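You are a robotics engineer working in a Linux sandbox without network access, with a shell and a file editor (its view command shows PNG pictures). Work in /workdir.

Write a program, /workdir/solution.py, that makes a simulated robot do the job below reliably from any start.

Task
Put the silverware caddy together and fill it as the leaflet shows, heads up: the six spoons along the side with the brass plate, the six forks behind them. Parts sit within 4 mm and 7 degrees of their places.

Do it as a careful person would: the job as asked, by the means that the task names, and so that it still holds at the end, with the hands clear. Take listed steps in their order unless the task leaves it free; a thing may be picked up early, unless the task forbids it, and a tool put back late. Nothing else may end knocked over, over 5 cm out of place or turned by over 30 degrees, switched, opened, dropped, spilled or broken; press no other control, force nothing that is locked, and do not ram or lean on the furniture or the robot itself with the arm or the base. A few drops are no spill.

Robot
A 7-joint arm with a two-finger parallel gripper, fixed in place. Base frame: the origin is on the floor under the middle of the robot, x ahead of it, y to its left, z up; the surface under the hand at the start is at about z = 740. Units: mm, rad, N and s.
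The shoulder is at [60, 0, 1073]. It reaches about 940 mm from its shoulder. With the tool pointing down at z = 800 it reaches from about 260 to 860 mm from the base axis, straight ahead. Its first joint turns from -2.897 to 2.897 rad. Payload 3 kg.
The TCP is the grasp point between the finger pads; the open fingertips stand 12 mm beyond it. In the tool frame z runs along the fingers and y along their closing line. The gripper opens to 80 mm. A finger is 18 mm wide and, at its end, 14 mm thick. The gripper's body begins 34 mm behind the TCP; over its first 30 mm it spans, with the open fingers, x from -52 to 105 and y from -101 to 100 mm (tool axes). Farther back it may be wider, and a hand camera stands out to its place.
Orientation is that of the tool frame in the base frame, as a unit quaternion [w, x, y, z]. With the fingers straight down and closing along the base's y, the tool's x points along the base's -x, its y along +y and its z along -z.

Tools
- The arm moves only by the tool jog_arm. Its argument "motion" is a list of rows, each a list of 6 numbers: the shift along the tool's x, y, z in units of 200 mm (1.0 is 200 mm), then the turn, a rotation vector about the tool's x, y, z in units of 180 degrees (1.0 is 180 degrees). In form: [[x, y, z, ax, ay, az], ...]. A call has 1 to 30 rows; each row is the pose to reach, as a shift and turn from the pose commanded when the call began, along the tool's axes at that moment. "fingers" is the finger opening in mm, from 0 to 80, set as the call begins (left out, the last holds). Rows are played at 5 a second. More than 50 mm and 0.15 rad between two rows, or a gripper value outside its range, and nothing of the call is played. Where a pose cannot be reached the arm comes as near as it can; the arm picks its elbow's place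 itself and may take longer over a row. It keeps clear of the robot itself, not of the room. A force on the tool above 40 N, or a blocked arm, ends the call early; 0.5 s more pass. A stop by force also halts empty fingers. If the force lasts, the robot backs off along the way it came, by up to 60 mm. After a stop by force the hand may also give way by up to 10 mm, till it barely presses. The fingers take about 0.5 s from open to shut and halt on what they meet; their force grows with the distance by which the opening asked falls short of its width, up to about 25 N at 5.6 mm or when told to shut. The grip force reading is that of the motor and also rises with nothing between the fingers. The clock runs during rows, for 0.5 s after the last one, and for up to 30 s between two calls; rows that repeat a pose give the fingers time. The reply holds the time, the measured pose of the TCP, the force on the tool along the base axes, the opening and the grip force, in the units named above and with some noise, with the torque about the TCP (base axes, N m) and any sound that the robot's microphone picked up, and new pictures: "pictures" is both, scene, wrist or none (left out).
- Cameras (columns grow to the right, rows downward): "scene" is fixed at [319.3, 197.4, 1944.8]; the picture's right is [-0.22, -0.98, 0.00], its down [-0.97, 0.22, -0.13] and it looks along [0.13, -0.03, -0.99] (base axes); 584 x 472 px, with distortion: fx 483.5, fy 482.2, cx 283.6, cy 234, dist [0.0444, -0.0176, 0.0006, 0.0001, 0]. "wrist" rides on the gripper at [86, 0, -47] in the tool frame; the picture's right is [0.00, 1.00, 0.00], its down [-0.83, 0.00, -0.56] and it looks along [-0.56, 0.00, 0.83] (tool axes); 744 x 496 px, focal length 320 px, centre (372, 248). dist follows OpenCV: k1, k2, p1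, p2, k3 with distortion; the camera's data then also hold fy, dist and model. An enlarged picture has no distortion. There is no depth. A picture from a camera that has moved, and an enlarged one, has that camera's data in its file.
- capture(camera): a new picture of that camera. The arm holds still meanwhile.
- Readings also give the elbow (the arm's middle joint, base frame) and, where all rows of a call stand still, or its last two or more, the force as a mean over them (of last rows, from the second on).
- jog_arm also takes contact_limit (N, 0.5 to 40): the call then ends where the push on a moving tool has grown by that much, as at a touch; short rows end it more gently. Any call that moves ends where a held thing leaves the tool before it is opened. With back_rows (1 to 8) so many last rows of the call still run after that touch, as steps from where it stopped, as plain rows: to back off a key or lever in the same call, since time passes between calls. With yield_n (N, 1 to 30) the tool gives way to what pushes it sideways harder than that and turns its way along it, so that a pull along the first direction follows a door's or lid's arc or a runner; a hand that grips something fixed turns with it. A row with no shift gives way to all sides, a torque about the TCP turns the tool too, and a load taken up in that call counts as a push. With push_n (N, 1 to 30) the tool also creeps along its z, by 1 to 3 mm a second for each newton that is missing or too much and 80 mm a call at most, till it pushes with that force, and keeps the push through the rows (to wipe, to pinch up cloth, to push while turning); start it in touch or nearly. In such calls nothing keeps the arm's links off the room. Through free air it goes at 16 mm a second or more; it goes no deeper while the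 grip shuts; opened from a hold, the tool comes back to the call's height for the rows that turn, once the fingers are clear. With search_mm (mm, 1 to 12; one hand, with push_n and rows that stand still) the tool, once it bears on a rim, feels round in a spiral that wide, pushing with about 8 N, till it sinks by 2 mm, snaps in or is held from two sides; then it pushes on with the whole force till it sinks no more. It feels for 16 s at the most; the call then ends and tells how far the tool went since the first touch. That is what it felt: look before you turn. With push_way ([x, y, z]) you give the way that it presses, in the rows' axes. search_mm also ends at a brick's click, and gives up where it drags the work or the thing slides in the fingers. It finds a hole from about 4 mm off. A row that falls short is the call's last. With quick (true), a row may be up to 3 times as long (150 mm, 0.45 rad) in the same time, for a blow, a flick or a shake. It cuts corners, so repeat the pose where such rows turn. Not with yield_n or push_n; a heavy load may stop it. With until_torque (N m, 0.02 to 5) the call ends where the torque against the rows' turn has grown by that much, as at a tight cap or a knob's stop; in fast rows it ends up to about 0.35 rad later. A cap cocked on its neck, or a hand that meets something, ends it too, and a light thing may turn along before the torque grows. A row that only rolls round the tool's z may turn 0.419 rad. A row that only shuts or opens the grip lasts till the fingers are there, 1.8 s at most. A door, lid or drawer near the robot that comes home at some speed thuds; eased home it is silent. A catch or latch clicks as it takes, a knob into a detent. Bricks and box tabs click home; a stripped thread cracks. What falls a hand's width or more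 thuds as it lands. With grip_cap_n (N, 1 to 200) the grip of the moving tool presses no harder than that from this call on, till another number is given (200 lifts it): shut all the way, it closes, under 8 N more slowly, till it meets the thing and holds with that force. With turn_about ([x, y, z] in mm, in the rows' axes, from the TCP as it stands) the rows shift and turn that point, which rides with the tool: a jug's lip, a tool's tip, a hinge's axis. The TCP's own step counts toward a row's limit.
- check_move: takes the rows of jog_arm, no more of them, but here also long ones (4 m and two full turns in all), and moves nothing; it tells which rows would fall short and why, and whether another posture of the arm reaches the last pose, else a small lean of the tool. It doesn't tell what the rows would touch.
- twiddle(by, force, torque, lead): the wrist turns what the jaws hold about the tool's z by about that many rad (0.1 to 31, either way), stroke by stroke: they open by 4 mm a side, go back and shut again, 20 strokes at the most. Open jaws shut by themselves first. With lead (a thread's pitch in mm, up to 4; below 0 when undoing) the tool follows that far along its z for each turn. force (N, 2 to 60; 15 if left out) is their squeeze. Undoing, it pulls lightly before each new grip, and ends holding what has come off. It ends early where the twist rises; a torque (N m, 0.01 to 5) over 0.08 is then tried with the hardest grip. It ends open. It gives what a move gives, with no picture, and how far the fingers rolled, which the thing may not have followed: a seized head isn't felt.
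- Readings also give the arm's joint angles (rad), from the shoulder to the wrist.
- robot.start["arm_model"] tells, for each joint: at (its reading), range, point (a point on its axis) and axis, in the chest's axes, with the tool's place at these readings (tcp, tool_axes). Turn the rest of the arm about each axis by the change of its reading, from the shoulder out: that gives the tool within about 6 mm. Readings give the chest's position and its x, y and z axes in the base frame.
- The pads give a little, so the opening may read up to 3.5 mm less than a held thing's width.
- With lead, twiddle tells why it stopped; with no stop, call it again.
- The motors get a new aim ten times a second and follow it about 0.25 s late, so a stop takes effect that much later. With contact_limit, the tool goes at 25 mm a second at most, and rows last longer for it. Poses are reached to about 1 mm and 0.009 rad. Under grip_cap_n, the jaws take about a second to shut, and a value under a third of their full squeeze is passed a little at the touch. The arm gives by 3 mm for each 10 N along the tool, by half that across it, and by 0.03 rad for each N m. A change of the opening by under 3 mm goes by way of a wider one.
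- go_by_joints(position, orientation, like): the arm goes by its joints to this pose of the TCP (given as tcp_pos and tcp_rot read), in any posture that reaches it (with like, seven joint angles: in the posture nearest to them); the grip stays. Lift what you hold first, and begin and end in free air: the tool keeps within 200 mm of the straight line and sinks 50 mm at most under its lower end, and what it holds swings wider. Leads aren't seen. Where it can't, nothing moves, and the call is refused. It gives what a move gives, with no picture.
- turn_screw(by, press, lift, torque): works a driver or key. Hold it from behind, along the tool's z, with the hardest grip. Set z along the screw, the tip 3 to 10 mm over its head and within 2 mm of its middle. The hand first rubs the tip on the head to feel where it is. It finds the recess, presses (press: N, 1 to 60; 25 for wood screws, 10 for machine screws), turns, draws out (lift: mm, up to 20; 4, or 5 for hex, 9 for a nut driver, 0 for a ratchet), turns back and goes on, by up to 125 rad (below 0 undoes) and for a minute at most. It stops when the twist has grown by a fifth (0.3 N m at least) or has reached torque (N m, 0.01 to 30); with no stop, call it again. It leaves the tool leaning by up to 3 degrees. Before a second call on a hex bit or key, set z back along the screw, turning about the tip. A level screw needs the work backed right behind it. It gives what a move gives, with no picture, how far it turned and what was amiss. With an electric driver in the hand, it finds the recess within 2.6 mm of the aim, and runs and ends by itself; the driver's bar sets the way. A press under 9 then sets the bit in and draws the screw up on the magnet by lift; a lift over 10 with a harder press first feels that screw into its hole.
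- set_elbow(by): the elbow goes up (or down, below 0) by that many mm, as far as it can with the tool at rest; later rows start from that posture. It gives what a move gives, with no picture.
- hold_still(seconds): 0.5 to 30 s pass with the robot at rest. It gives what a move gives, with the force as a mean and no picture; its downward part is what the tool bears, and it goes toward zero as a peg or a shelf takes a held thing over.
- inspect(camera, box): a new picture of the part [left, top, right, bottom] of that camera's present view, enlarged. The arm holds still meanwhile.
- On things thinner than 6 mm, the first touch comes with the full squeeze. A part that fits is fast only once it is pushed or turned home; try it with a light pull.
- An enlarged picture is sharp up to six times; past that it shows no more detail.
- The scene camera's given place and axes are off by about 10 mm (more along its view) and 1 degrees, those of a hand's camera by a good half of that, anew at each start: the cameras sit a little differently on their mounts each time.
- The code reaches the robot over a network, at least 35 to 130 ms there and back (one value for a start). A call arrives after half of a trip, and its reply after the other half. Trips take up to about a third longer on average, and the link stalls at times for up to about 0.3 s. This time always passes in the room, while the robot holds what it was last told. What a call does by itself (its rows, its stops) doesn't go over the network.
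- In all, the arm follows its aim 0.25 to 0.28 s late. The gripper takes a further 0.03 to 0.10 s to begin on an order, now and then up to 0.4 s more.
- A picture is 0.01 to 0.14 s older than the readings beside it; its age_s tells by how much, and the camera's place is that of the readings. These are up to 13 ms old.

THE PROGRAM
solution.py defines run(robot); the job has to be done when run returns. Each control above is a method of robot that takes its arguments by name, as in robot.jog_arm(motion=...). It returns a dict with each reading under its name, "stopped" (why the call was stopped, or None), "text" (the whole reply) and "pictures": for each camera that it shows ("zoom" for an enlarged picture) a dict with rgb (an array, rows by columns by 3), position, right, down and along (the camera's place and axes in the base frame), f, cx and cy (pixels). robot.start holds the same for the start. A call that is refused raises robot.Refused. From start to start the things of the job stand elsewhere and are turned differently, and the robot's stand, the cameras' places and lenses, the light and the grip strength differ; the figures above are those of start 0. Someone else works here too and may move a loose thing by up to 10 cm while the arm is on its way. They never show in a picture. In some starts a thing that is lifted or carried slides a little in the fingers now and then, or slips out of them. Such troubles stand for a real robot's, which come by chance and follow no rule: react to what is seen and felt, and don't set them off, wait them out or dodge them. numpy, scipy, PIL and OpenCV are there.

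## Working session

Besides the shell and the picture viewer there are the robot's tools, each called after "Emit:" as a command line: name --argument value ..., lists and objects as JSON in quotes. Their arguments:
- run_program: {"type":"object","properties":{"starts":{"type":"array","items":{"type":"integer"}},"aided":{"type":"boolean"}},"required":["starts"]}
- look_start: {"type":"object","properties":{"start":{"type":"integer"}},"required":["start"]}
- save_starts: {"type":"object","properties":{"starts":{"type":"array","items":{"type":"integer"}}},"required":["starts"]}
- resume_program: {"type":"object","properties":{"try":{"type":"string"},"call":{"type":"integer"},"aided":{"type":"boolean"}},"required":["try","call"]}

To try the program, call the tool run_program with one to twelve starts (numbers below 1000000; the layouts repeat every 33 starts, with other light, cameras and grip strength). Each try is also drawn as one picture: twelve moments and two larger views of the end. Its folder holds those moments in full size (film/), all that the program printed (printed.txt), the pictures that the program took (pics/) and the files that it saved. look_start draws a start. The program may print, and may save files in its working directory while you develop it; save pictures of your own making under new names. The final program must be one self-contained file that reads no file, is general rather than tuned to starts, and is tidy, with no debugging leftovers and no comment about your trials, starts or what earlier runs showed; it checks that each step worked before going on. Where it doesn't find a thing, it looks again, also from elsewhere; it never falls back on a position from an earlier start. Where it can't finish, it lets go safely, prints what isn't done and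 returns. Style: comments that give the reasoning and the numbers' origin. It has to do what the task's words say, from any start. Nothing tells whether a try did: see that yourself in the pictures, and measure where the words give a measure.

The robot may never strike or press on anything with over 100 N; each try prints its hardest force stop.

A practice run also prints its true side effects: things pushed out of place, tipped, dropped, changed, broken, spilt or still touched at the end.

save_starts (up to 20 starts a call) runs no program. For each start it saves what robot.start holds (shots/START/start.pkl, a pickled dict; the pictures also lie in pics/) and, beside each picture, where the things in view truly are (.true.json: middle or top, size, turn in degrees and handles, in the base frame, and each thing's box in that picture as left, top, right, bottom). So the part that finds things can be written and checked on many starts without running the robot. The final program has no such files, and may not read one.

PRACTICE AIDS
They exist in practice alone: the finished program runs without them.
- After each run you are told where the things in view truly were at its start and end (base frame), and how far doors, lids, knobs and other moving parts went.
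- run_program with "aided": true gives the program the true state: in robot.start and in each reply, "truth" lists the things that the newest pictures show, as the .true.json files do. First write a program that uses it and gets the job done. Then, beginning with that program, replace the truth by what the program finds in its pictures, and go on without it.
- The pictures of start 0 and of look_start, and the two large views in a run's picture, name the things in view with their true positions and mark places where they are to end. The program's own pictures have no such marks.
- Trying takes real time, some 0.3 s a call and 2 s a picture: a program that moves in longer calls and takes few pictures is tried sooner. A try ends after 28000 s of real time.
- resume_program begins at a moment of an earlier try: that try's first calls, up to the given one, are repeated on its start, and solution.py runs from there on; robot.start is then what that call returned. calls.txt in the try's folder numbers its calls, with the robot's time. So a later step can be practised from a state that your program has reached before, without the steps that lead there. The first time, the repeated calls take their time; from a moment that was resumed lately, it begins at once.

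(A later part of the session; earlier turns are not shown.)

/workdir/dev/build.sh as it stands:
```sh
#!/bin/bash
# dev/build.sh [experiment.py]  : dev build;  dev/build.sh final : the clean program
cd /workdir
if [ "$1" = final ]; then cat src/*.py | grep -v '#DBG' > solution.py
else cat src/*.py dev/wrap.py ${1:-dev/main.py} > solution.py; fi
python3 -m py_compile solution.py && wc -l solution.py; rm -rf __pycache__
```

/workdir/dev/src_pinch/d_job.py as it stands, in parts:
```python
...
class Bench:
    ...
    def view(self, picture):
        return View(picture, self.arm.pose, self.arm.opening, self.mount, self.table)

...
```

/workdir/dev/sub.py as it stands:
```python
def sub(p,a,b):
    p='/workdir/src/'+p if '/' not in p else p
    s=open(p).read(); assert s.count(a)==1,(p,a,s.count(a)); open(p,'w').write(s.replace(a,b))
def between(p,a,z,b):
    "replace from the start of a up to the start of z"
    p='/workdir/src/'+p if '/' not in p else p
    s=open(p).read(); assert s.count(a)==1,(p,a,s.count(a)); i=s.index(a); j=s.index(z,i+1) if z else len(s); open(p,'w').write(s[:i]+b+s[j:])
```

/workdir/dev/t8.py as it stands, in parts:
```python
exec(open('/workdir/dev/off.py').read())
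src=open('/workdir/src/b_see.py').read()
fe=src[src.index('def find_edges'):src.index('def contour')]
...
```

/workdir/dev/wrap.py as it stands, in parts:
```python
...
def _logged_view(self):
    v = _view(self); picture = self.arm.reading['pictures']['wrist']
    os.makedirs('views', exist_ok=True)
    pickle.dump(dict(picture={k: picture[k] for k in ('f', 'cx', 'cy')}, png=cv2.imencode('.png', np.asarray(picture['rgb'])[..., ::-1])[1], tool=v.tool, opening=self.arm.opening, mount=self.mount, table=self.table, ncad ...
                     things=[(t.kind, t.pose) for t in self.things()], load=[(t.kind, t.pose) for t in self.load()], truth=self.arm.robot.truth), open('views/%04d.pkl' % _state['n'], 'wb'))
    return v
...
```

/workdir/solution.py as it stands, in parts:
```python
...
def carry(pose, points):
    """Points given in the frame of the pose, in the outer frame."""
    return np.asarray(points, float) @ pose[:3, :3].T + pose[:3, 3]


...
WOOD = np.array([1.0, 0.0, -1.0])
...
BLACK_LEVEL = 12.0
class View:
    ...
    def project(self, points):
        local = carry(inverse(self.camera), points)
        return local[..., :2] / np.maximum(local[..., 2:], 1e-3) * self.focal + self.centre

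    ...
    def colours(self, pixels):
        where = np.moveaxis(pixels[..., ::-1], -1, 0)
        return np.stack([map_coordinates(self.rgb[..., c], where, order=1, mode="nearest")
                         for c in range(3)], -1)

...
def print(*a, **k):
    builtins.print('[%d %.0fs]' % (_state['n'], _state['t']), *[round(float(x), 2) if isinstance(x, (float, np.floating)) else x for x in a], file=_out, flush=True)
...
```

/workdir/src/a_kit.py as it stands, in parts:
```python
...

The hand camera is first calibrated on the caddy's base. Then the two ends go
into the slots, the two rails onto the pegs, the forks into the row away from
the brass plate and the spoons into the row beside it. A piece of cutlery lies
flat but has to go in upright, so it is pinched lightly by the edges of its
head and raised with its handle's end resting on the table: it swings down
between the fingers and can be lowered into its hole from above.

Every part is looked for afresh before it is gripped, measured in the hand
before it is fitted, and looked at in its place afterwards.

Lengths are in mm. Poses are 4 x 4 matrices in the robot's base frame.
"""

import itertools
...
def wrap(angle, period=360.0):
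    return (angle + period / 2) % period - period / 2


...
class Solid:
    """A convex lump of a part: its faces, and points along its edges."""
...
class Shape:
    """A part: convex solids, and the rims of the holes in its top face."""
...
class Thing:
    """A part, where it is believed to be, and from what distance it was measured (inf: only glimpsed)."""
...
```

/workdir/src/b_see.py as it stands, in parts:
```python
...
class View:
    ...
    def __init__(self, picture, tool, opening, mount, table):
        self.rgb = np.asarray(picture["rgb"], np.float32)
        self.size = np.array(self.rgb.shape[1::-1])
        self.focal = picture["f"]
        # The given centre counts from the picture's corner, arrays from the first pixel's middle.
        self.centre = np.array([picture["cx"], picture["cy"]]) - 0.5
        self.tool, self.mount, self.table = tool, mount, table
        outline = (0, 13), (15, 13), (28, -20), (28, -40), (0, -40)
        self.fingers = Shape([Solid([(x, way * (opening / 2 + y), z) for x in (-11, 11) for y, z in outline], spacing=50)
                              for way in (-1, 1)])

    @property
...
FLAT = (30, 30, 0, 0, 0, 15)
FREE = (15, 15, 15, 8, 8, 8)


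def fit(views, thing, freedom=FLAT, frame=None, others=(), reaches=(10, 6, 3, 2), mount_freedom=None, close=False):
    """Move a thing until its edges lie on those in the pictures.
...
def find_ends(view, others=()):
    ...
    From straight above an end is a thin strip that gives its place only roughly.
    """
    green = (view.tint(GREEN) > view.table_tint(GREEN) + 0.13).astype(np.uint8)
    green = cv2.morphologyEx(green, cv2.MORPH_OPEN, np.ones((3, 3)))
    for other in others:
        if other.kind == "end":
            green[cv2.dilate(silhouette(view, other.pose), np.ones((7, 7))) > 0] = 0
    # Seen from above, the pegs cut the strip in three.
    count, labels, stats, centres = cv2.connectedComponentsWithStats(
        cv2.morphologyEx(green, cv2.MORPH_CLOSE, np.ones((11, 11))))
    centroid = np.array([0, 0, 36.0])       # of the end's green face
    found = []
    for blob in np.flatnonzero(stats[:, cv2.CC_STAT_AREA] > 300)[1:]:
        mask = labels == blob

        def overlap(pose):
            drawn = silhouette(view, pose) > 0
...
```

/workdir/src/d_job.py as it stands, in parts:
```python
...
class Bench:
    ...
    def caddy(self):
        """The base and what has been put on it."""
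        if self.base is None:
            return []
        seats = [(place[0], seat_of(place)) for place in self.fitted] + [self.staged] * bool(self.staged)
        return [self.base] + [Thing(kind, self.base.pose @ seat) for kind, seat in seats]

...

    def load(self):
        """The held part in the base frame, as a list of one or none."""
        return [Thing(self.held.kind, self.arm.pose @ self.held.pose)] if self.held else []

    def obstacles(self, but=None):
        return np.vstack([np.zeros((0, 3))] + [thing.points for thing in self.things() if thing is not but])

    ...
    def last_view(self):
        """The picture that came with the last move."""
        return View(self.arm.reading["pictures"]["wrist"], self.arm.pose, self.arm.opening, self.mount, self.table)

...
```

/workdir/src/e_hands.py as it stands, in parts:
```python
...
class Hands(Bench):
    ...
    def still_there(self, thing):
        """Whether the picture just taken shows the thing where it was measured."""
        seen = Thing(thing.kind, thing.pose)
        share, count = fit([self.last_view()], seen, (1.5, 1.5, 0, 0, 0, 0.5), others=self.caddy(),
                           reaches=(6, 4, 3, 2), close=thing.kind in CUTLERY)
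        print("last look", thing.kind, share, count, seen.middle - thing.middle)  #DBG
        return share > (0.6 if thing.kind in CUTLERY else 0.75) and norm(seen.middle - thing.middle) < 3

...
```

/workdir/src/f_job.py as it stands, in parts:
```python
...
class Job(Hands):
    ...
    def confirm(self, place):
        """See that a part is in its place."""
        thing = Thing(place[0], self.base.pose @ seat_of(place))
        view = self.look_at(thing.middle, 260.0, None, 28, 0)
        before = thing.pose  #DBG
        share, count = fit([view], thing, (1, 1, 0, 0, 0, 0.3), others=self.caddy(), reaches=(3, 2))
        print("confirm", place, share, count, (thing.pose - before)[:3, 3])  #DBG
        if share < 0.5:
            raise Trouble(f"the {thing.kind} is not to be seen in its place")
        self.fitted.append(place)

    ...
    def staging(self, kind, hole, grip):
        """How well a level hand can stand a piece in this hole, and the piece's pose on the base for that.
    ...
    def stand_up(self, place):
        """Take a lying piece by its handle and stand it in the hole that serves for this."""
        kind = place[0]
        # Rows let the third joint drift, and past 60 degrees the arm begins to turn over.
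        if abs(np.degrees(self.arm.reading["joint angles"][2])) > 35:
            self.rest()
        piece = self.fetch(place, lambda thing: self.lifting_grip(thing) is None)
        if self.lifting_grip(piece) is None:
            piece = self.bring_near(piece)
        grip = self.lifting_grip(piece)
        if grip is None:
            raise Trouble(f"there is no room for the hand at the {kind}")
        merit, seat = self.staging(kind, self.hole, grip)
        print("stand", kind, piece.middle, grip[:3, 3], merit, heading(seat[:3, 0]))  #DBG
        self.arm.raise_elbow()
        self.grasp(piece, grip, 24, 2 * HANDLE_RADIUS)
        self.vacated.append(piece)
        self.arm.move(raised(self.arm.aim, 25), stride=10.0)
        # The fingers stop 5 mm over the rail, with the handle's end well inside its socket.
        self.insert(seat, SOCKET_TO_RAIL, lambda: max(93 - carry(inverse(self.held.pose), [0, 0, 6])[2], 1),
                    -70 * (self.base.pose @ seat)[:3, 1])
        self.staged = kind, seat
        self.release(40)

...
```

```bash
cd /workdir; grep -h identify runs/025_*/out.txt | awk '{print $4,$5,$6,$7,$8,$9,$10,$11,$12}' | head -100; grep -h "held end" runs/025_*/out.txt | head -40; grep -h "stock" runs/025_*/out.txt | grep -c None; grep -h "stock" runs/025_*/out.txt | grep False | head -20;  grep -h "\] base" runs/025_*/out.txt
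```

```text
fork ('fork', 0) 0.73 (0.51, ('fork', -180)) 0.73 
fork ('fork', 0) 0.72 (0.55, ('fork', -160)) 0.72 
fork ('fork', 0) 0.75 (0.51, ('fork', -180)) 0.75 
fork ('fork', 0) 0.7 (0.5, ('fork', -180)) 0.7 
fork ('fork', 0) 0.75 (0.52, ('fork', -180)) 0.75 
spoon ('spoon', 0) 0.64 (0.46, ('spoon', 160)) 0.64 
spoon ('spoon', 0) 0.69 (0.5, ('spoon', 140)) 0.69 
spoon ('spoon', 0) 0.66 (0.51, ('spoon', 160)) 0.66 
spoon ('spoon', 0) 0.7 (0.48, ('spoon', 160)) 0.7 
spoon ('spoon', 20) 0.65 (0.7, ('spoon', -20)) 0.77 
spoon ('spoon', 0) 0.7 (0.42, ('spoon', -160)) 0.7 
fork ('fork', 0) 0.76 (0.47, ('fork', -180)) 0.76 
fork ('fork', 0) 0.74 (0.52, ('fork', 140)) 0.74 
fork ('fork', 0) 0.75 (0.54, ('fork', 140)) 0.75 
fork ('fork', 0) 0.68 (0.51, ('fork', -160)) 0.68 
fork ('fork', 0) 0.75 (0.48, ('fork', 140)) 0.75 
fork ('fork', 0) 0.74 (0.49, ('fork', 140)) 0.74 
fork ('fork', 0) 0.79 (0.46, ('fork', 160)) 0.79 
spoon ('spoon', 0) 0.72 (0.5, ('spoon', -160)) 0.72 
spoon ('spoon', 0) 0.77 (0.53, ('spoon', -180)) 0.77 
spoon ('spoon', 0) 0.77 (0.55, ('spoon', -180)) 0.77 
spoon ('spoon', 0) 0.79 (0.48, ('spoon', -160)) 0.79 
spoon ('spoon', 0) 0.81 (0.52, ('spoon', -180)) 0.81 
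spoon ('spoon', 0) 0.78 (0.58, ('spoon', -180)) 0.78 
fork ('fork', 0) 0.64 (0.44, ('fork', 160)) 0.64 
fork ('fork', 0) 0.7 (0.5, ('fork', 160)) 0.7 
fork ('fork', 0) 0.71 (0.49, ('fork', 160)) 0.71 
fork ('fork', 0) 0.71 (0.5, ('fork', 160)) 0.71 
fork ('fork', 0) 0.77 (0.54, ('fork', 160)) 0.77 
fork ('fork', 0) 0.73 (0.56, ('fork', 160)) 0.73 
spoon ('spoon', 0) 0.81 (0.68, ('spoon', -180)) 0.81 
spoon ('spoon', 0) 0.85 (0.5, ('spoon', -160)) 0.85 
spoon ('spoon', 0) 0.78 (0.65, ('spoon', -180)) 0.78 
spoon ('spoon', 0) 0.77 (0.68, ('spoon', -180)) 0.77 
spoon ('spoon', 0) 0.79 (0.62, ('spoon', -180)) 0.79 
spoon ('spoon', 0) 0.71 (0.53, ('spoon', 160)) 0.71 
fork ('fork', 0) 0.69 (0.53, ('fork', -160)) 0.69 
fork ('fork', 0) 0.71 (0.52, ('fork', -160)) 0.71 
fork ('fork', 0) 0.68 (0.5, ('fork', 160)) 0.68 
fork ('fork', 0) 0.74 (0.52, ('fork', -160)) 0.74 
fork ('fork', 0) 0.76 (0.52, ('fork', -160)) 0.76 
fork ('fork', 0) 0.68 (0.46, ('fork', 140)) 0.68 
spoon ('spoon', 0) 0.75 (0.51, ('spoon', 160)) 0.75 
spoon ('spoon', 0) 0.82 (0.51, ('spoon', 160)) 0.82 
spoon ('spoon', 0) 0.83 (0.52, ('spoon', 160)) 0.83 
spoon ('spoon', 0) 0.82 (0.51, ('spoon', 160)) 0.82 
spoon ('spoon', 0) 0.84 (0.54, ('spoon', 160)) 0.84 
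spoon ('spoon', 0) 0.82 (0.53, ('spoon', 160)) 0.82 
fork ('fork', 0) 0.72 (0.48, ('fork', 160)) 0.72 
fork ('fork', 0) 0.73 (0.48, ('fork', 160)) 0.73 
fork ('fork', 0) 0.72 (0.47, ('fork', -180)) 0.72 
fork ('fork', 0) 0.71 (0.47, ('fork', 160)) 0.71 
fork ('fork', 0) 0.73 (0.45, ('fork', 160)) 0.73 
fork ('fork', 0) 0.73 (0.51, ('fork', 160)) 0.73 
spoon ('spoon', 0) 0.75 (0.54, ('spoon', 160)) 0.75 
spoon ('spoon', 0) 0.79 (0.52, ('spoon', 160)) 0.79 
spoon ('spoon', 0) 0.75 (0.49, ('spoon', 160)) 0.75 
spoon ('spoon', 0) 0.73 (0.55, ('spoon', 160)) 0.73 
spoon ('spoon', 0) 0.8 (0.53, ('spoon', 160)) 0.8 
spoon ('spoon', 0) 0.74 (0.42, ('spoon', -180)) 0.74 
fork ('fork', 0) 0.75 (0.47, ('fork', 160)) 0.75 
fork ('fork', 0) 0.75 (0.48, ('fork', 160)) 0.75 
fork ('fork', 0) 0.68 (0.51, ('fork', -180)) 0.68 
fork ('fork', 0) 0.71 (0.53, ('fork', 160)) 0.71 
fork ('fork', 0) 0.72 (0.49, ('fork', 160)) 0.72 
fork ('fork', 0) 0.72 (0.5, ('fork', 160)) 0.72 
spoon ('spoon', 0) 0.79 (0.61, ('spoon', -180)) 0.79 
spoon ('spoon', 0) 0.77 (0.62, ('spoon', -180)) 0.77 
spoon ('spoon', 0) 0.81 (0.51, ('spoon', -180)) 0.81 
spoon ('spoon', 0) 0.77 (0.59, ('spoon', -180)) 0.77 
spoon ('spoon', 0) 0.81 (0.62, ('spoon', -180)) 0.81 
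spoon ('spoon', 0) 0.77 (0.51, ('spoon', 160)) 0.77 
fork ('fork', 0) 0.73 (0.49, ('fork', -180)) 0.73 
fork ('fork', 0) 0.7 (0.54, ('fork', -160)) 0.7 
fork ('fork', 0) 0.69 (0.5, ('fork', -180)) 0.69 
fork ('fork', 0) 0.73 (0.48, ('fork', -160)) 0.73 
fork ('fork', 0) 0.7 (0.51, ('fork', -180)) 0.7 
fork ('fork', 0) 0.63 (0.55, ('fork', -180)) 0.63 
spoon ('spoon', 0) 0.8 (0.49, ('spoon', -180)) 0.8 
spoon ('spoon', 0) 0.69 (0.48, ('spoon', -180)) 0.69 
spoon ('spoon', 0) 0.72 (0.49, ('spoon', 160)) 0.72 
spoon ('spoon', 0) 0.71 (0.47, ('spoon', -180)) 0.71 
spoon ('spoon', 0) 0.8 (0.43, ('spoon', 160)) 0.8 
spoon ('spoon', 0) 0.62 (0.46, ('spoon', -140)) 0.62 
fork ('fork', 0) 0.73 (0.53, ('fork', -180)) 0.73 
fork ('fork', 0) 0.78 (0.49, ('fork', -160)) 0.78 
fork ('fork', 0) 0.74 (0.53, ('fork', -160)) 0.74 
fork ('fork', 0) 0.76 (0.47, ('fork', -160)) 0.76 
fork ('fork', 0) 0.78 (0.5, ('fork', -160)) 0.78 
fork ('fork', 0) 0.78 (0.52, ('fork', -180)) 0.78 
spoon ('spoon', 0) 0.81 (0.48, ('spoon', -180)) 0.81 
spoon ('spoon', 0) 0.73 (0.52, ('spoon', -180)) 0.73 
spoon ('spoon', 0) 0.77 (0.49, ('spoon', -180)) 0.77 
spoon ('spoon', 0) 0.77 (0.48, ('spoon', 160)) 0.77 
spoon ('spoon', 0) 0.78 (0.48, ('spoon', -180)) 0.78 
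spoon ('spoon', 0) 0.75 (0.48, ('spoon', -140)) 0.75 
[20 74s] held end 2 0.96 [-0.88  0.06  2.61] [-0.08  0.8   0.06] [0.37 0.18 2.59]
[21 78s] held end 2 0.97 [ 1.01 -0.08 -1.48] [-0.19 -0.48 -0.02] [ 0.23  0.22 -1.47]
[35 111s] held end 2 0.79 [-1.28  0.17  2.78] [-0.1   0.51  0.16] [-0.48  0.34  2.77]
[36 115s] held end 2 0.92 [ 1.13  0.   -1.8 ] [-0.21 -0.25  0.06] [ 0.72  0.34 -1.8 ]
[18 65s] held end 2 0.98 [-1.74 -0.6   1.48] [-0.11  0.61  0.01] [-0.77 -0.43  1.47]
[19 69s] held end 2 0.96 [-0.69 -0.66  0.14] [-0.21  0.24 -0.08] [-0.31 -0.33  0.13]
[34 103s] held end 2 0.72 [-0.05 -0.65  0.59] [ 0.34 -0.38  0.05] [-0.65 -1.19  0.59]
[35 107s] held end 2 0.96 [ 0.14 -0.68  0.36] [ 0.07  0.14 -0.14] [ 0.36 -0.79  0.36]
[23 77s] held end 2 0.93 [-1.26  0.32  1.42] [-0.54  0.5   0.08] [-0.48  1.17  1.39]
[24 80s] held end 2 0.96 [ 0.16  0.38 -0.43] [-0.29 -0.09  0.08] [ 0.02  0.84 -0.43]
[41 116s] held end 2 0.88 [-0.97  0.04  2.16] [-0.47  0.74 -0.02] [0.18 0.77 2.15]
[42 120s] held end 2 0.92 [0.76 0.28 0.19] [-0.12 -0.06 -0.02] [0.68 0.46 0.19]
[17 62s] held end 2 0.96 [-0.98 -0.33  2.16] [-0.19  0.33 -0.1 ] [-0.46 -0.04  2.16]
[18 67s] held end 2 0.98 [ 0.47 -0.15  0.14] [-0.4  -0.21 -0.47] [0.14 0.47 0.14]
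[30 98s] held end 2 0.96 [-0.83 -0.24  2.05] [-0.29  0.55 -0.05] [0.04 0.21 2.05]
[31 102s] held end 2 0.97 [ 0.61 -0.17  0.12] [-0.51 -0.09 -0.39] [0.47 0.63 0.12]
[17 62s] held end 7 0.63 [-1.14 -0.21  2.28] [-0.23 -1.33  0.04] [-3.22  0.14  2.25]
[18 67s] held end 2 0.94 [ 1.15 -0.2  -0.46] [-0.36 -0.67 -0.17] [ 0.09  0.37 -0.47]
[45 114s] held end 2 0.81 [-1.29 -0.23  2.64] [ 0.1   0.29 -0.11] [-0.83 -0.38  2.64]
[46 118s] held end 2 0.93 [ 1.27 -0.29 -1.52] [-0.24 -0.08 -0.35] [ 1.14  0.1  -1.53]
[17 62s] held end 2 0.9 [-1.05 -0.19  1.56] [0.29 0.72 0.01] [ 0.08 -0.64  1.56]
[18 66s] held end 2 0.97 [ 0.42 -0.25 -0.18] [ 0.06  0.17 -0.1 ] [ 0.69 -0.35 -0.18]
[30 97s] held end 2 0.82 [-1.74 -0.22  1.73] [-0.05  0.89  0.07] [-0.33 -0.14  1.71]
[31 101s] held end 2 0.96 [-0.35 -0.27 -0.03] [-0.19 -0.15 -0.17] [-0.58  0.03 -0.03]
[18 68s] held end 2 0.96 [-2.24 -0.47  1.52] [-0.14  0.66 -0.09] [-1.18 -0.24  1.51]
[19 71s] held end 2 0.97 [-0.85 -0.43 -0.1 ] [-0.17  0.06 -0.19] [-0.75 -0.17 -0.1 ]
[31 102s] held end 2 0.89 [-0.94 -0.48  1.5 ] [ 0.04  0.39 -0.3 ] [-0.32 -0.55  1.49]
[32 106s] held end 2 0.96 [ 0.03 -0.45  0.2 ] [ 0.05  0.   -0.24] [ 0.04 -0.53  0.2 ]
[20 72s] held end 2 0.83 [-1.24  0.04  1.68] [-0.01  0.33 -0.05] [-0.73  0.05  1.68]
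[21 77s] held end 2 0.98 [ 0.18 -0.03  0.01] [-0.1  -0.38 -0.06] [-0.41  0.13  0.01]
[37 112s] held end 2 0.98 [0.09 0.03 0.86] [0.27 0.05 0.17] [ 0.16 -0.39  0.86]
[38 115s] held end 2 0.97 [ 0.51 -0.01  0.18] [-0.01 -0.09 -0.14] [0.37 0.01 0.18]
48
[51 151s] base 0.92 [-0.1  -0.13  0.  ]
```

```bash
cd /workdir; cp -r src src_025; cat > /tmp/e1.py <<'EOF'
exec(open('/workdir/dev/sub.py').read())
between('a_kit.py','The hand camera is first calibrated','Lengths are in mm','''The hand camera is first calibrated on the caddy's base. Then the two ends go
into the slots, the two rails onto the pegs, the forks into the row away from
the brass plate and the spoons into the row beside it.

Cutlery lies flat but has to go in upright, and between the rows there is no
room for a level hand. So each piece is taken by its handle, stood up in a
corner hole that a level hand can reach, taken again from above by its head,
and set in its place from there.

Every part is looked for afresh before it is gripped, measured in the hand
before it is fitted, and looked at in its place afterwards.

''')
sub('b_see.py','FREE = (15, 15, 15, 8, 8, 8)\n','')
sub('b_see.py','''        self.fingers = Shape([Solid([(x, way * (opening / 2 + y), z) for x in (-11, 11) for y, z in outline], spacing=50)
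                              for way in (-1, 1)])
''','''        self.fingers = Shape([Solid([(x, way * (opening / 2 + y), z) for x in (-11, 11) for y, z in outline],
                                    spacing=50) for way in (-1, 1)])
''')
EOF
python3 /tmp/e1.py; dev/build.sh final; awk 'length>120 {print FILENAME": "FNR": "length}' solution.py; python3 -m pyflakes solution.py 2>&1 | head; python3 -c "import pycodestyle" 
```

```text
1713 solution.py
solution.py: 1203: 123
python3.13: No module named pyflakesTraceback (most recent call last):
  File "<string>", line 1, in <module>
    import pycodestyle
ModuleNotFoundError: No module named 'pycodestyle'
```

```bash
cd /workdir; cat > /tmp/e2.py <<'EOF'
exec(open('/workdir/dev/sub.py').read())
between('d_job.py','''            yellow = [np.median''','''            print("brass"''','''            patches = [[(side * x, -62, z) for x in stretch for side in (-1, 1) for z in (-16, -13, -10)]
                       for stretch in (range(4, 44, 4), range(64, 104, 4))]
            yellow = np.median(np.log(view.colours(view.project(carry(facing, patches))) + BLACK_LEVEL) @ WOOD, 1)
''')
EOF
python3 /tmp/e2.py; cat > dev/lint.py <<'EOF'
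import ast,re,collections,builtins,symtable
s=open('/workdir/solution.py').read(); t=ast.parse(s)
names=collections.Counter(re.findall(r'[A-Za-z_]\w*',re.sub(r'#.*','',s)))
for n in ast.walk(t):
    if isinstance(n,(ast.FunctionDef,ast.ClassDef)) and names[n.name]<2: print('unused def',n.name)
    if isinstance(n,ast.Name) and isinstance(n.ctx,ast.Store) and names[n.id]<2: print('unused name',n.id)
    if isinstance(n,ast.FunctionDef):
        st={x.id for x in ast.walk(n) if isinstance(x,ast.Name) and isinstance(x.ctx,ast.Store)}|{a.arg for a in n.args.args}
        ld={x.id for x in ast.walk(n) if isinstance(x,ast.Name) and isinstance(x.ctx,ast.Load)}
        u=st-ld-{'_','self'}
        if u: print('unused local',n.name,u)
top=symtable.symtable(s,'s','exec'); G={x.get_name() for x in top.get_symbols() if x.is_assigned() or x.is_imported() or x.is_namespace()}
def walk(tb):
    for x in tb.get_symbols():
        if x.is_global() and x.get_name() not in G and not hasattr(builtins,x.get_name()): print('undefined',tb.get_name(),x.get_name())
    for c in tb.get_children(): walk(c)
walk(top)
for i,l in enumerate(s.split('\n')):
    if len(l)>120: print('long',i+1)
for w in ('DBG','debug','truth','open(','pickle'):
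    if w in s: print('found',w)
EOF
dev/build.sh final; python3 dev/lint.py
```

```text
1713 solution.py
unused local find_ends {'count'}
unused def run
unused def load
unused local still_there {'count'}
unused local confirm {'count'}
unused local stand_up {'merit'}
```

```bash
cd /workdir; cat > /tmp/e3.py <<'EOF'
exec(open('/workdir/dev/sub.py').read())
sub('b_see.py','count, labels, stats, centres =','_, labels, stats, centres =')
sub('e_hands.py','share, count = fit([self.last_view()], seen, (1.5, 1.5, 0, 0, 0, 0.5), others=self.caddy(),\n                           reaches','share, _ = fit([self.last_view()], seen, (1.5, 1.5, 0, 0, 0, 0.5), others=self.caddy(),\n                       reaches')
sub('e_hands.py','thing.kind, share, count, seen.middle','thing.kind, share, seen.middle')
sub('f_job.py','share, count = fit([view], thing, (1, 1','share, _ = fit([view], thing, (1, 1')
sub('f_job.py','place, share, count, (thing','place, share, (thing')
sub('f_job.py','merit, seat = self.staging(kind, self.hole, grip)','_, seat = self.staging(kind, self.hole, grip)')
sub('f_job.py','grip[:3, 3], merit, heading','grip[:3, 3], heading')
between('d_job.py','    def load(self):','    def obstacles','')
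sub('/workdir/dev/wrap.py','for t in self.load()]','for t in ([Thing(self.held.kind, self.arm.pose @ self.held.pose)] if self.held else [])]')
EOF
python3 /tmp/e3.py; dev/build.sh final; python3 dev/lint.py
```

```text
1709 solution.py
unused def run
```

Emit:
run_program --starts '[12,13,14,15,16,17,18,19,20,21]'

```text
start 12: the program ran to its end; ended at 1502 s after 496 calls; force stops 0; side effects: none; picture: runs/026_start12/film.png
truly, at the start (base frame, mm): slate caddy base middle [473.0, 511.0, 753.0], turned -43.0 degrees; pine tree end middle [311.0, 402.0, 813.0], turned -51.0 degrees; pine tree end middle [412.0, 316.0, 813.0], turned -43.0 degrees; caddy rail middle [293.0, 622.0, 746.0], turned 45.0 degrees; caddy rail middle [589.0, 318.0, 746.0], turned 42.0 degrees; bistro fork middle [275.0, 686.0, 747.0], turned -45.0 degrees; bistro fork middle [181.0, 655.0, 747.0], turned -43.0 degrees; bistro fork middle [155.0, 689.0, 747.0], turned -45.0 degrees; bistro fork middle [186.0, 787.0, 747.0], turned -46.0 degrees; bistro fork middle [85.0, 751.0, 747.0], turned -43.0 degrees; bistro fork middle [65.0, 818.0, 747.0], turned -35.0 degrees; bistro spoon middle [589.0, 235.0, 747.0], turned -46.0 degrees; bistro spoon middle [623.0, 209.0, 747.0], turned -43.0 degrees; bistro spoon middle [662.0, 179.0, 747.0], turned -45.0 degrees; bistro spoon middle [688.0, 135.0, 747.0], turned -46.0 degrees; bistro spoon middle [723.0, 110.0, 747.0], turned -43.0 degrees
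truly, at the end (base frame, mm): slate caddy base middle [473.0, 511.0, 753.0], turned -43.0 degrees; pine tree end middle [366.0, 611.0, 818.0], turned -132.0 degrees; pine tree end middle [580.0, 410.0, 818.0], turned -133.0 degrees; caddy rail middle [450.0, 487.0, 824.0], turned 137.0 degrees; caddy rail middle [496.0, 536.0, 824.0], turned 137.0 degrees; bistro fork middle [576.0, 462.0, 850.0], turned -43.0 degrees; bistro fork middle [546.0, 491.0, 850.0], turned -43.0 degrees; bistro fork middle [514.0, 522.0, 850.0], turned -43.0 degrees; bistro fork middle [450.0, 582.0, 850.0], turned -43.0 degrees; bistro fork middle [481.0, 551.0, 850.0], turned -43.0 degrees; bistro fork middle [417.0, 611.0, 850.0], turned -43.0 degrees; bistro spoon middle [529.0, 410.0, 847.0], turned -43.0 degrees; bistro spoon middle [499.0, 442.0, 847.0], turned -43.0 degrees; bistro spoon middle [466.0, 472.0, 847.0], turned -43.0 degrees; bistro spoon middle [434.0, 502.0, 847.0], turned -43.0 degrees; bistro spoon middle [402.0, 531.0, 847.0], turned -43.0 degrees
Trouble: the rail has been moved.
The caddy is built and filled.

start 13: the program ran to its end; ended at 1696 s after 532 calls; force stops 0; side effects: none; picture: runs/026_start13/film.png
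truly, at the start (base frame, mm): slate caddy base middle [524.0, 409.0, 753.0], turned 118.0 degrees; pine tree end middle [339.0, 360.0, 813.0], turned -49.0 degrees; pine tree end middle [463.0, 219.0, 813.0], turned -23.0 degrees; caddy rail middle [329.0, 516.0, 746.0], turned 45.0 degrees; caddy rail middle [629.0, 216.0, 746.0], turned 45.0 degrees; bistro fork middle [248.0, 515.0, 747.0], turned -43.0 degrees; bistro fork middle [214.0, 546.0, 747.0], turned -43.0 degrees; bistro fork middle [190.0, 583.0, 747.0], turned -45.0 degrees; bistro fork middle [152.0, 605.0, 747.0], turned -46.0 degrees; bistro fork middle [120.0, 645.0, 747.0], turned -43.0 degrees; bistro fork middle [88.0, 739.0, 747.0], turned -36.0 degrees; bistro spoon middle [623.0, 137.0, 747.0], turned -46.0 degrees; bistro spoon middle [658.0, 103.0, 747.0], turned -43.0 degrees; bistro spoon middle [697.0, 72.0, 747.0], turned -45.0 degrees; bistro spoon middle [724.0, 29.0, 747.0], turned -46.0 degrees; bistro spoon middle [758.0, 3.0, 747.0], turned -43.0 degrees
truly, at the end (base frame, mm): slate caddy base middle [524.0, 409.0, 753.0], turned 118.0 degrees; pine tree end middle [455.0, 538.0, 818.0], turned -152.0 degrees; pine tree end middle [594.0, 280.0, 818.0], turned 28.0 degrees; caddy rail middle [495.0, 393.0, 824.0], turned 119.0 degrees; caddy rail middle [554.0, 425.0, 824.0], turned 118.0 degrees; bistro fork middle [546.0, 296.0, 850.0], turned 118.0 degrees; bistro fork middle [526.0, 334.0, 850.0], turned 118.0 degrees; bistro fork middle [505.0, 374.0, 850.0], turned 118.0 degrees; bistro fork middle [484.0, 411.0, 850.0], turned 118.0 degrees; bistro fork middle [463.0, 452.0, 850.0], turned 118.0 degrees; bistro fork middle [442.0, 490.0, 850.0], turned 118.0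 degrees; bistro spoon middle [606.0, 328.0, 847.0], turned 118.0 degrees; bistro spoon middle [585.0, 368.0, 847.0], turned 118.0 degrees; bistro spoon middle [565.0, 405.0, 847.0], turned 119.0 degrees; bistro spoon middle [544.0, 444.0, 847.0], turned 119.0 degrees; bistro spoon middle [522.0, 484.0, 847.0], turned 119.0 degrees
Trouble: the end slid down between the fingers.
Trouble: the rail has been moved.
The caddy is built and filled.

start 14: the program ran to its end; ended at 1477 s after 482 calls; force stops 0; side effects: none; picture: runs/026_start14/film.png
truly, at the start (base frame, mm): slate caddy base middle [572.0, 459.0, 753.0], turned -62.0 degrees; pine tree end middle [366.0, 405.0, 813.0], turned -52.0 degrees; pine tree end middle [481.0, 248.0, 813.0], turned -8.0 degrees; caddy rail middle [364.0, 551.0, 746.0], turned 45.0 degrees; caddy rail middle [664.0, 251.0, 746.0], turned 45.0 degrees; bistro fork middle [291.0, 562.0, 747.0], turned -44.0 degrees; bistro fork middle [251.0, 584.0, 747.0], turned -43.0 degrees; bistro fork middle [236.0, 630.0, 747.0], turned -45.0 degrees; bistro fork middle [187.0, 640.0, 747.0], turned -46.0 degrees; bistro fork middle [159.0, 679.0, 747.0], turned -46.0 degrees; bistro fork middle [155.0, 788.0, 747.0], turned -60.0 degrees; bistro spoon middle [659.0, 164.0, 747.0], turned -46.0 degrees; bistro spoon middle [694.0, 138.0, 747.0], turned -43.0 degrees; bistro spoon middle [733.0, 108.0, 747.0], turned -45.0 degrees; bistro spoon middle [759.0, 64.0, 747.0], turned -46.0 degrees; bistro spoon middle [793.0, 39.0, 747.0], turned -43.0 degrees
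truly, at the end (base frame, mm): slate caddy base middle [572.0, 459.0, 753.0], turned -62.0 degrees; pine tree end middle [504.0, 589.0, 818.0], turned -152.0 degrees; pine tree end middle [640.0, 328.0, 818.0], turned 28.0 degrees; caddy rail middle [542.0, 442.0, 824.0], turned 118.0 degrees; caddy rail middle [602.0, 474.0, 824.0], turned 117.0 degrees; bistro fork middle [653.0, 377.0, 850.0], turned -63.0 degrees; bistro fork middle [633.0, 417.0, 850.0], turned -63.0 degrees; bistro fork middle [610.0, 455.0, 850.0], turned -62.0 degrees; bistro fork middle [593.0, 494.0, 850.0], turned -62.0 degrees; bistro fork middle [572.0, 533.0, 850.0], turned -62.0 degrees; bistro fork middle [551.0, 572.0, 850.0], turned -62.0 degrees; bistro spoon middle [593.0, 345.0, 847.0], turned -62.0 degrees; bistro spoon middle [573.0, 384.0, 847.0], turned -63.0 degrees; bistro spoon middle [552.0, 423.0, 847.0], turned -62.0 degrees; bistro spoon middle [532.0, 462.0, 847.0], turned -62.0 degrees; bistro spoon middle [512.0, 502.0, 847.0], turned -62.0 degrees
Trouble: the rail has been moved.
The caddy is built and filled.

start 15: the program ran to its end; ended at 1582 s after 507 calls; force stops 0; side effects: none; picture: runs/026_start15/film.png
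truly, at the start (base frame, mm): slate caddy base middle [499.0, 448.0, 753.0], turned -48.0 degrees; pine tree end middle [340.0, 415.0, 813.0], turned -52.0 degrees; pine tree end middle [444.0, 274.0, 813.0], turned -58.0 degrees; caddy rail middle [334.0, 583.0, 746.0], turned 43.0 degrees; caddy rail middle [666.0, 319.0, 746.0], turned 45.0 degrees; bistro fork middle [267.0, 601.0, 747.0], turned -40.0 degrees; bistro fork middle [208.0, 611.0, 747.0], turned -45.0 degrees; bistro fork middle [190.0, 654.0, 747.0], turned -45.0 degrees; bistro fork middle [152.0, 676.0, 747.0], turned -46.0 degrees; bistro fork middle [120.0, 715.0, 747.0], turned -43.0 degrees; bistro fork middle [126.0, 829.0, 747.0], turned -52.0 degrees; bistro spoon middle [614.0, 193.0, 747.0], turned -47.0 degrees; bistro spoon middle [658.0, 174.0, 747.0], turned -43.0 degrees; bistro spoon middle [697.0, 143.0, 747.0], turned -45.0 degrees; bistro spoon middle [724.0, 100.0, 747.0], turned -46.0 degrees; bistro spoon middle [758.0, 74.0, 747.0], turned -43.0 degrees
truly, at the end (base frame, mm): slate caddy base middle [499.0, 448.0, 753.0], turned -48.0 degrees; pine tree end middle [401.0, 557.0, 818.0], turned -137.0 degrees; pine tree end middle [598.0, 339.0, 818.0], turned -137.0 degrees; caddy rail middle [474.0, 426.0, 824.0], turned 132.0 degrees; caddy rail middle [524.0, 471.0, 824.0], turned 132.0 degrees; bistro fork middle [599.0, 391.0, 850.0], turned -48.0 degrees; bistro fork middle [570.0, 421.0, 850.0], turned -48.0 degrees; bistro fork middle [539.0, 455.0, 850.0], turned -48.0 degrees; bistro fork middle [510.0, 487.0, 850.0], turned -48.0 degrees; bistro fork middle [480.0, 520.0, 850.0], turned -48.0 degrees; bistro fork middle [449.0, 553.0, 850.0], turned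 -48.0 degrees; bistro spoon middle [548.0, 345.0, 847.0], turned -48.0 degrees; bistro spoon middle [518.0, 377.0, 847.0], turned -48.0 degrees; bistro spoon middle [490.0, 409.0, 847.0], turned -48.0 degrees; bistro spoon middle [460.0, 442.0, 847.0], turned -48.0 degrees; bistro spoon middle [430.0, 474.0, 847.0], turned -48.0 degrees
The caddy is built and filled.

start 16: the program ran to its end; ended at 214 s after 77 calls; force stops 0; side effects: none; picture: runs/026_start16/film.png
truly, at the start (base frame, mm): slate caddy base middle [630.0, 514.0, 753.0], turned -31.0 degrees; pine tree end middle [444.0, 486.0, 813.0], turned -43.0 degrees; pine tree end middle [583.0, 321.0, 813.0], turned -77.0 degrees; caddy rail middle [418.0, 605.0, 746.0], turned 45.0 degrees; caddy rail middle [735.0, 322.0, 746.0], turned 45.0 degrees; bistro fork middle [333.0, 603.0, 747.0], turned -46.0 degrees; bistro fork middle [322.0, 655.0, 747.0], turned -43.0 degrees; bistro fork middle [296.0, 689.0, 747.0], turned -45.0 degrees; bistro fork middle [243.0, 695.0, 747.0], turned -45.0 degrees; bistro fork middle [226.0, 751.0, 747.0], turned -43.0 degrees; bistro fork middle [192.0, 849.0, 747.0], turned -30.0 degrees; bistro spoon middle [737.0, 250.0, 747.0], turned -48.0 degrees; bistro spoon middle [764.0, 209.0, 747.0], turned -43.0 degrees; bistro spoon middle [803.0, 179.0, 747.0], turned -45.0 degrees; bistro spoon middle [830.0, 135.0, 747.0], turned -46.0 degrees; bistro spoon middle [864.0, 110.0, 747.0], turned -43.0 degrees
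truly, at the end (base frame, mm): slate caddy base middle [630.0, 514.0, 753.0], turned -31.0 degrees; pine tree end middle [504.0, 590.0, 818.0], turned -121.0 degrees; pine tree end middle [583.0, 321.0, 813.0], turned -77.0 degrees; caddy rail middle [418.0, 605.0, 746.0], turned 45.0 degrees; caddy rail middle [735.0, 322.0, 746.0], turned 45.0 degrees; bistro fork middle [333.0, 603.0, 747.0], turned -46.0 degrees; bistro fork middle [322.0, 655.0, 747.0], turned -43.0 degrees; bistro fork middle [296.0, 689.0, 747.0], turned -45.0 degrees; bistro fork middle [243.0, 695.0, 747.0], turned -45.0 degrees; bistro fork middle [226.0, 751.0, 747.0], turned -43.0 degrees; bistro fork middle [192.0, 849.0, 747.0], turned -30.0 degrees; bistro spoon middle [737.0, 250.0, 747.0], turned -48.0 degrees; bistro spoon middle [764.0, 209.0, 747.0], turned -43.0 degrees; bistro spoon middle [803.0, 179.0, 747.0], turned -45.0 degrees; bistro spoon middle [830.0, 135.0, 747.0], turned -46.0 degrees; bistro spoon middle [864.0, 110.0, 747.0], turned -43.0 degrees
Trouble: there is no room for the hand at the end.
Trouble: there is no room for the hand at the end.
Trouble: there is no room for the hand at the end.
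Trouble: there is no room for the hand at the end.
Trouble: there is no room for the hand at the end.
Trouble: there is no room for the hand at the end.
Trouble: there is no room for the hand at the end.
Trouble: there is no room for the hand at the end.
Not done: the end at x = 147, y = 0 on the base.
Not done: the rail at x = 0, y = 34 on the base.
Not done: the rail at x = 0, y = -34 on the base.
Not done: the fork at x = -110, y = 34 on the base.
Not done: the fork at x = -66, y = 34 on the base.
Not done: the fork at x = -22, y = 34 on the base.
Not done: the fork at x = 22, y = 34 on the base.
Not done: the fork at x = 66, y = 34 on the base.
Not done: the fork at x = 110, y = 34 on the base.
Not done: the spoon at x = -110, y = -34 on the base.
Not done: the spoon at x = -66, y = -34 on the base.
Not done: the spoon at x = -22, y = -34 on the base.
Not done: the spoon at x = 22, y = -34 on the base.
Not done: the spoon at x = 66, y = -34 on the base.
Not done: the spoon at x = 110, y = -34 on the base.

start 17: the program ran to its end; ended at 1466 s after 497 calls; force stops 0; side effects: none; picture: runs/026_start17/film.png
truly, at the start (base frame, mm): slate caddy base middle [616.0, 130.0, 753.0], turned -95.0 degrees; pine tree end middle [475.0, 163.0, 813.0], turned -127.0 degrees; pine tree end middle [454.0, 39.0, 813.0], turned -77.0 degrees; caddy rail middle [606.0, 336.0, 746.0], turned -1.0 degrees; caddy rail middle [674.0, -83.0, 746.0], turned -1.0 degrees; bistro fork middle [508.0, 386.0, 747.0], turned -92.0 degrees; bistro fork middle [527.0, 438.0, 747.0], turned -90.0 degrees; bistro fork middle [547.0, 478.0, 747.0], turned -90.0 degrees; bistro fork middle [535.0, 521.0, 747.0], turned -92.0 degrees; bistro fork middle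 [562.0, 572.0, 747.0], turned -91.0 degrees; bistro fork middle [573.0, 638.0, 747.0], turned -103.0 degrees; bistro spoon middle [532.0, -150.0, 747.0], turned -92.0 degrees; bistro spoon middle [538.0, -193.0, 747.0], turned -88.0 degrees; bistro spoon middle [544.0, -242.0, 747.0], turned -90.0 degrees; bistro spoon middle [532.0, -291.0, 747.0], turned -92.0 degrees; bistro spoon middle [538.0, -334.0, 747.0], turned -88.0 degrees
truly, at the end (base frame, mm): slate caddy base middle [616.0, 130.0, 753.0], turned -95.0 degrees; pine tree end middle [629.0, 276.0, 818.0], turned 176.0 degrees; pine tree end middle [602.0, -17.0, 818.0], turned 175.0 degrees; caddy rail middle [582.0, 132.0, 824.0], turned 85.0 degrees; caddy rail middle [650.0, 127.0, 824.0], turned 85.0 degrees; bistro fork middle [641.0, 18.0, 850.0], turned -96.0 degrees; bistro fork middle [644.0, 62.0, 850.0], turned -95.0 degrees; bistro fork middle [647.0, 105.0, 850.0], turned -95.0 degrees; bistro fork middle [652.0, 150.0, 850.0], turned -95.0 degrees; bistro fork middle [656.0, 192.0, 850.0], turned -95.0 degrees; bistro fork middle [660.0, 236.0, 850.0], turned -95.0 degrees; bistro spoon middle [571.0, 22.0, 847.0], turned -95.0 degrees; bistro spoon middle [576.0, 67.0, 847.0], turned -95.0 degrees; bistro spoon middle [579.0, 112.0, 847.0], turned -95.0 degrees; bistro spoon middle [584.0, 156.0, 847.0], turned -95.0 degrees; bistro spoon middle [588.0, 199.0, 847.0], turned -95.0 degrees
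The caddy is built and filled.

start 18: the program ran to its end; ended at 1767 s after 568 calls; force stops 0; side effects: none; picture: runs/026_start18/film.png
truly, at the start (base frame, mm): slate caddy base middle [520.0, 416.0, 753.0], turned -40.0 degrees; pine tree end middle [344.0, 379.0, 813.0], turned -42.0 degrees; pine tree end middle [515.0, 239.0, 813.0], turned -53.0 degrees; caddy rail middle [364.0, 551.0, 746.0], turned 45.0 degrees; caddy rail middle [664.0, 251.0, 746.0], turned 45.0 degrees; bistro fork middle [286.0, 550.0, 747.0], turned -46.0 degrees; bistro fork middle [251.0, 584.0, 747.0], turned -43.0 degrees; bistro fork middle [226.0, 619.0, 747.0], turned -45.0 degrees; bistro fork middle [195.0, 655.0, 747.0], turned -47.0 degrees; bistro fork middle [156.0, 680.0, 747.0], turned -43.0 degrees; bistro fork middle [137.0, 774.0, 747.0], turned -42.0 degrees; bistro spoon middle [659.0, 164.0, 747.0], turned -47.0 degrees; bistro spoon middle [694.0, 138.0, 747.0], turned -43.0 degrees; bistro spoon middle [733.0, 108.0, 747.0], turned -45.0 degrees; bistro spoon middle [759.0, 64.0, 747.0], turned -47.0 degrees; bistro spoon middle [793.0, 39.0, 747.0], turned -43.0 degrees
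truly, at the end (base frame, mm): slate caddy base middle [520.0, 416.0, 753.0], turned -40.0 degrees; pine tree end middle [408.0, 511.0, 818.0], turned -130.0 degrees; pine tree end middle [632.0, 321.0, 818.0], turned -130.0 degrees; caddy rail middle [541.0, 442.0, 824.0], turned 140.0 degrees; caddy rail middle [499.0, 390.0, 824.0], turned 140.0 degrees; bistro fork middle [459.0, 513.0, 850.0], turned -40.0 degrees; bistro fork middle [491.0, 485.0, 850.0], turned -41.0 degrees; bistro fork middle [526.0, 456.0, 850.0], turned -40.0 degrees; bistro fork middle [560.0, 427.0, 850.0], turned -41.0 degrees; bistro fork middle [593.0, 398.0, 850.0], turned -40.0 degrees; bistro fork middle [627.0, 371.0, 850.0], turned -41.0 degrees; bistro spoon middle [414.0, 460.0, 847.0], turned -40.0 degrees; bistro spoon middle [448.0, 433.0, 847.0], turned -40.0 degrees; bistro spoon middle [482.0, 403.0, 847.0], turned -40.0 degrees; bistro spoon middle [514.0, 375.0, 847.0], turned -41.0 degrees; bistro spoon middle [549.0, 348.0, 847.0], turned -41.0 degrees
Trouble: the arm fell short of its aim.
Trouble: the arm fell short of its aim.
Trouble: the arm fell short of its aim.
Trouble: the arm fell short of its aim.
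Trouble: the arm fell short of its aim.
Trouble: the arm fell short of its aim.
Trouble: the arm fell short of its aim.
Trouble: the arm fell short of its aim.
Not done: the spoon at x = 110, y = -34 on the base.

start 19: the program ran to its end; ended at 1412 s after 487 calls; force stops 0; side effects: none; picture: runs/026_start19/film.png
truly, at the start (base frame, mm): slate caddy base middle [396.0, 438.0, 753.0], turned -47.0 degrees; pine tree end middle [278.0, 366.0, 813.0], turned -51.0 degrees; pine tree end middle [375.0, 226.0, 813.0], turned -22.0 degrees; caddy rail middle [241.0, 567.0, 746.0], turned 44.0 degrees; caddy rail middle [512.0, 237.0, 746.0], turned 46.0 degrees; bistro fork middle [160.0, 572.0, 747.0], turned -45.0 degrees; bistro fork middle [110.0, 584.0, 747.0], turned -43.0 degrees; bistro fork middle [84.0, 619.0, 747.0], turned -45.0 degrees; bistro fork middle [55.0, 649.0, 747.0], turned -47.0 degrees; bistro fork middle [29.0, 691.0, 747.0], turned -42.0 degrees; bistro fork middle [21.0, 793.0, 747.0], turned -55.0 degrees; bistro spoon middle [518.0, 164.0, 747.0], turned -47.0 degrees; bistro spoon middle [552.0, 138.0, 747.0], turned -43.0 degrees; bistro spoon middle [591.0, 108.0, 747.0], turned -45.0 degrees; bistro spoon middle [618.0, 64.0, 747.0], turned -47.0 degrees; bistro spoon middle [652.0, 39.0, 747.0], turned -43.0 degrees
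truly, at the end (base frame, mm): slate caddy base middle [396.0, 438.0, 753.0], turned -47.0 degrees; pine tree end middle [297.0, 546.0, 818.0], turned -137.0 degrees; pine tree end middle [496.0, 331.0, 818.0], turned 43.0 degrees; caddy rail middle [421.0, 462.0, 824.0], turned 133.0 degrees; caddy rail middle [372.0, 415.0, 824.0], turned 133.0 degrees; bistro fork middle [496.0, 381.0, 850.0], turned -47.0 degrees; bistro fork middle [466.0, 413.0, 850.0], turned -47.0 degrees; bistro fork middle [437.0, 446.0, 850.0], turned -48.0 degrees; bistro fork middle [408.0, 478.0, 850.0], turned -47.0 degrees; bistro fork middle [376.0, 510.0, 850.0], turned -47.0 degrees; bistro fork middle [344.0, 543.0, 850.0], turned -47.0 degrees; bistro spoon middle [446.0, 336.0, 847.0], turned -47.0 degrees; bistro spoon middle [416.0, 367.0, 847.0], turned -47.0 degrees; bistro spoon middle [387.0, 399.0, 847.0], turned -47.0 degrees; bistro spoon middle [357.0, 431.0, 847.0], turned -47.0 degrees; bistro spoon middle [327.0, 464.0, 847.0], turned -47.0 degrees
The caddy is built and filled.

start 20: the program ran to its end; ended at 1629 s after 482 calls; force stops 0; side effects: none; picture: runs/026_start20/film.png
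truly, at the start (base frame, mm): slate caddy base middle [512.0, 462.0, 753.0], turned 159.0 degrees; pine tree end middle [335.0, 394.0, 813.0], turned -50.0 degrees; pine tree end middle [422.0, 261.0, 813.0], turned -78.0 degrees; caddy rail middle [286.0, 538.0, 746.0], turned 47.0 degrees; caddy rail middle [593.0, 251.0, 746.0], turned 45.0 degrees; bistro fork middle [212.0, 545.0, 747.0], turned -46.0 degrees; bistro fork middle [185.0, 587.0, 747.0], turned -46.0 degrees; bistro fork middle [155.0, 619.0, 747.0], turned -45.0 degrees; bistro fork middle [127.0, 657.0, 747.0], turned -46.0 degrees; bistro fork middle [85.0, 680.0, 747.0], turned -43.0 degrees; bistro fork middle [67.0, 767.0, 747.0], turned -41.0 degrees; bistro spoon middle [595.0, 183.0, 747.0], turned -46.0 degrees; bistro spoon middle [623.0, 138.0, 747.0], turned -43.0 degrees; bistro spoon middle [662.0, 108.0, 747.0], turned -45.0 degrees; bistro spoon middle [688.0, 64.0, 747.0], turned -46.0 degrees; bistro spoon middle [723.0, 39.0, 747.0], turned -43.0 degrees
truly, at the end (base frame, mm): slate caddy base middle [512.0, 462.0, 753.0], turned 159.0 degrees; pine tree end middle [376.0, 516.0, 818.0], turned -111.0 degrees; pine tree end middle [650.0, 409.0, 818.0], turned -111.0 degrees; caddy rail middle [524.0, 494.0, 824.0], turned -21.0 degrees; caddy rail middle [501.0, 431.0, 824.0], turned -21.0 degrees; bistro fork middle [397.0, 471.0, 850.0], turned 159.0 degrees; bistro fork middle [438.0, 456.0, 850.0], turned 159.0 degrees; bistro fork middle [479.0, 439.0, 850.0], turned 159.0 degrees; bistro fork middle [562.0, 407.0, 850.0], turned 159.0 degrees; bistro fork middle [521.0, 423.0, 850.0], turned 159.0 degrees; bistro fork middle [603.0, 391.0, 850.0], turned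 159.0 degrees; bistro spoon middle [422.0, 534.0, 847.0], turned 159.0 degrees; bistro spoon middle [463.0, 519.0, 847.0], turned 159.0 degrees; bistro spoon middle [503.0, 502.0, 847.0], turned 159.0 degrees; bistro spoon middle [546.0, 487.0, 847.0], turned 159.0 degrees; bistro spoon middle [586.0, 470.0, 847.0], turned 159.0 degrees
Trouble: the arm fell short of its aim.
The caddy is built and filled.

start 21: the program ran to its end; ended at 1472 s after 505 calls; force stops 0; side effects: none; picture: runs/026_start21/film.png
truly, at the start (base frame, mm): slate caddy base middle [493.0, 591.0, 753.0], turned -41.0 degrees; pine tree end middle [336.0, 483.0, 813.0], turned -79.0 degrees; pine tree end middle [436.0, 397.0, 813.0], turned -22.0 degrees; caddy rail middle [313.0, 705.0, 746.0], turned 48.0 degrees; caddy rail middle [588.0, 396.0, 746.0], turned 44.0 degrees; bistro fork middle [212.0, 686.0, 747.0], turned -47.0 degrees; bistro fork middle [181.0, 726.0, 747.0], turned -43.0 degrees; bistro fork middle [155.0, 760.0, 747.0], turned -45.0 degrees; bistro fork middle [109.0, 775.0, 747.0], turned -47.0 degrees; bistro fork middle [96.0, 823.0, 747.0], turned -45.0 degrees; bistro fork middle [28.0, 851.0, 747.0], turned -43.0 degrees; bistro spoon middle [571.0, 295.0, 747.0], turned -43.0 degrees; bistro spoon middle [623.0, 280.0, 747.0], turned -43.0 degrees; bistro spoon middle [662.0, 249.0, 747.0], turned -45.0 degrees; bistro spoon middle [688.0, 206.0, 747.0], turned -47.0 degrees; bistro spoon middle [723.0, 180.0, 747.0], turned -43.0 degrees
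truly, at the end (base frame, mm): slate caddy base middle [493.0, 591.0, 753.0], turned -41.0 degrees; pine tree end middle [382.0, 688.0, 818.0], turned -131.0 degrees; pine tree end middle [604.0, 495.0, 818.0], turned 49.0 degrees; caddy rail middle [516.0, 617.0, 824.0], turned 139.0 degrees; caddy rail middle [471.0, 566.0, 824.0], turned 139.0 degrees; bistro fork middle [599.0, 543.0, 850.0], turned -41.0 degrees; bistro fork middle [565.0, 572.0, 850.0], turned -41.0 degrees; bistro fork middle [532.0, 604.0, 850.0], turned -41.0 degrees; bistro fork middle [500.0, 633.0, 850.0], turned -41.0 degrees; bistro fork middle [466.0, 659.0, 850.0], turned -41.0 degrees; bistro fork middle [434.0, 688.0, 850.0], turned -41.0 degrees; bistro spoon middle [554.0, 493.0, 847.0], turned -41.0 degrees; bistro spoon middle [521.0, 522.0, 847.0], turned -41.0 degrees; bistro spoon middle [487.0, 552.0, 847.0], turned -41.0 degrees; bistro spoon middle [454.0, 580.0, 847.0], turned -41.0 degrees; bistro spoon middle [421.0, 608.0, 847.0], turned -41.0 degrees
The caddy is built and filled.
```

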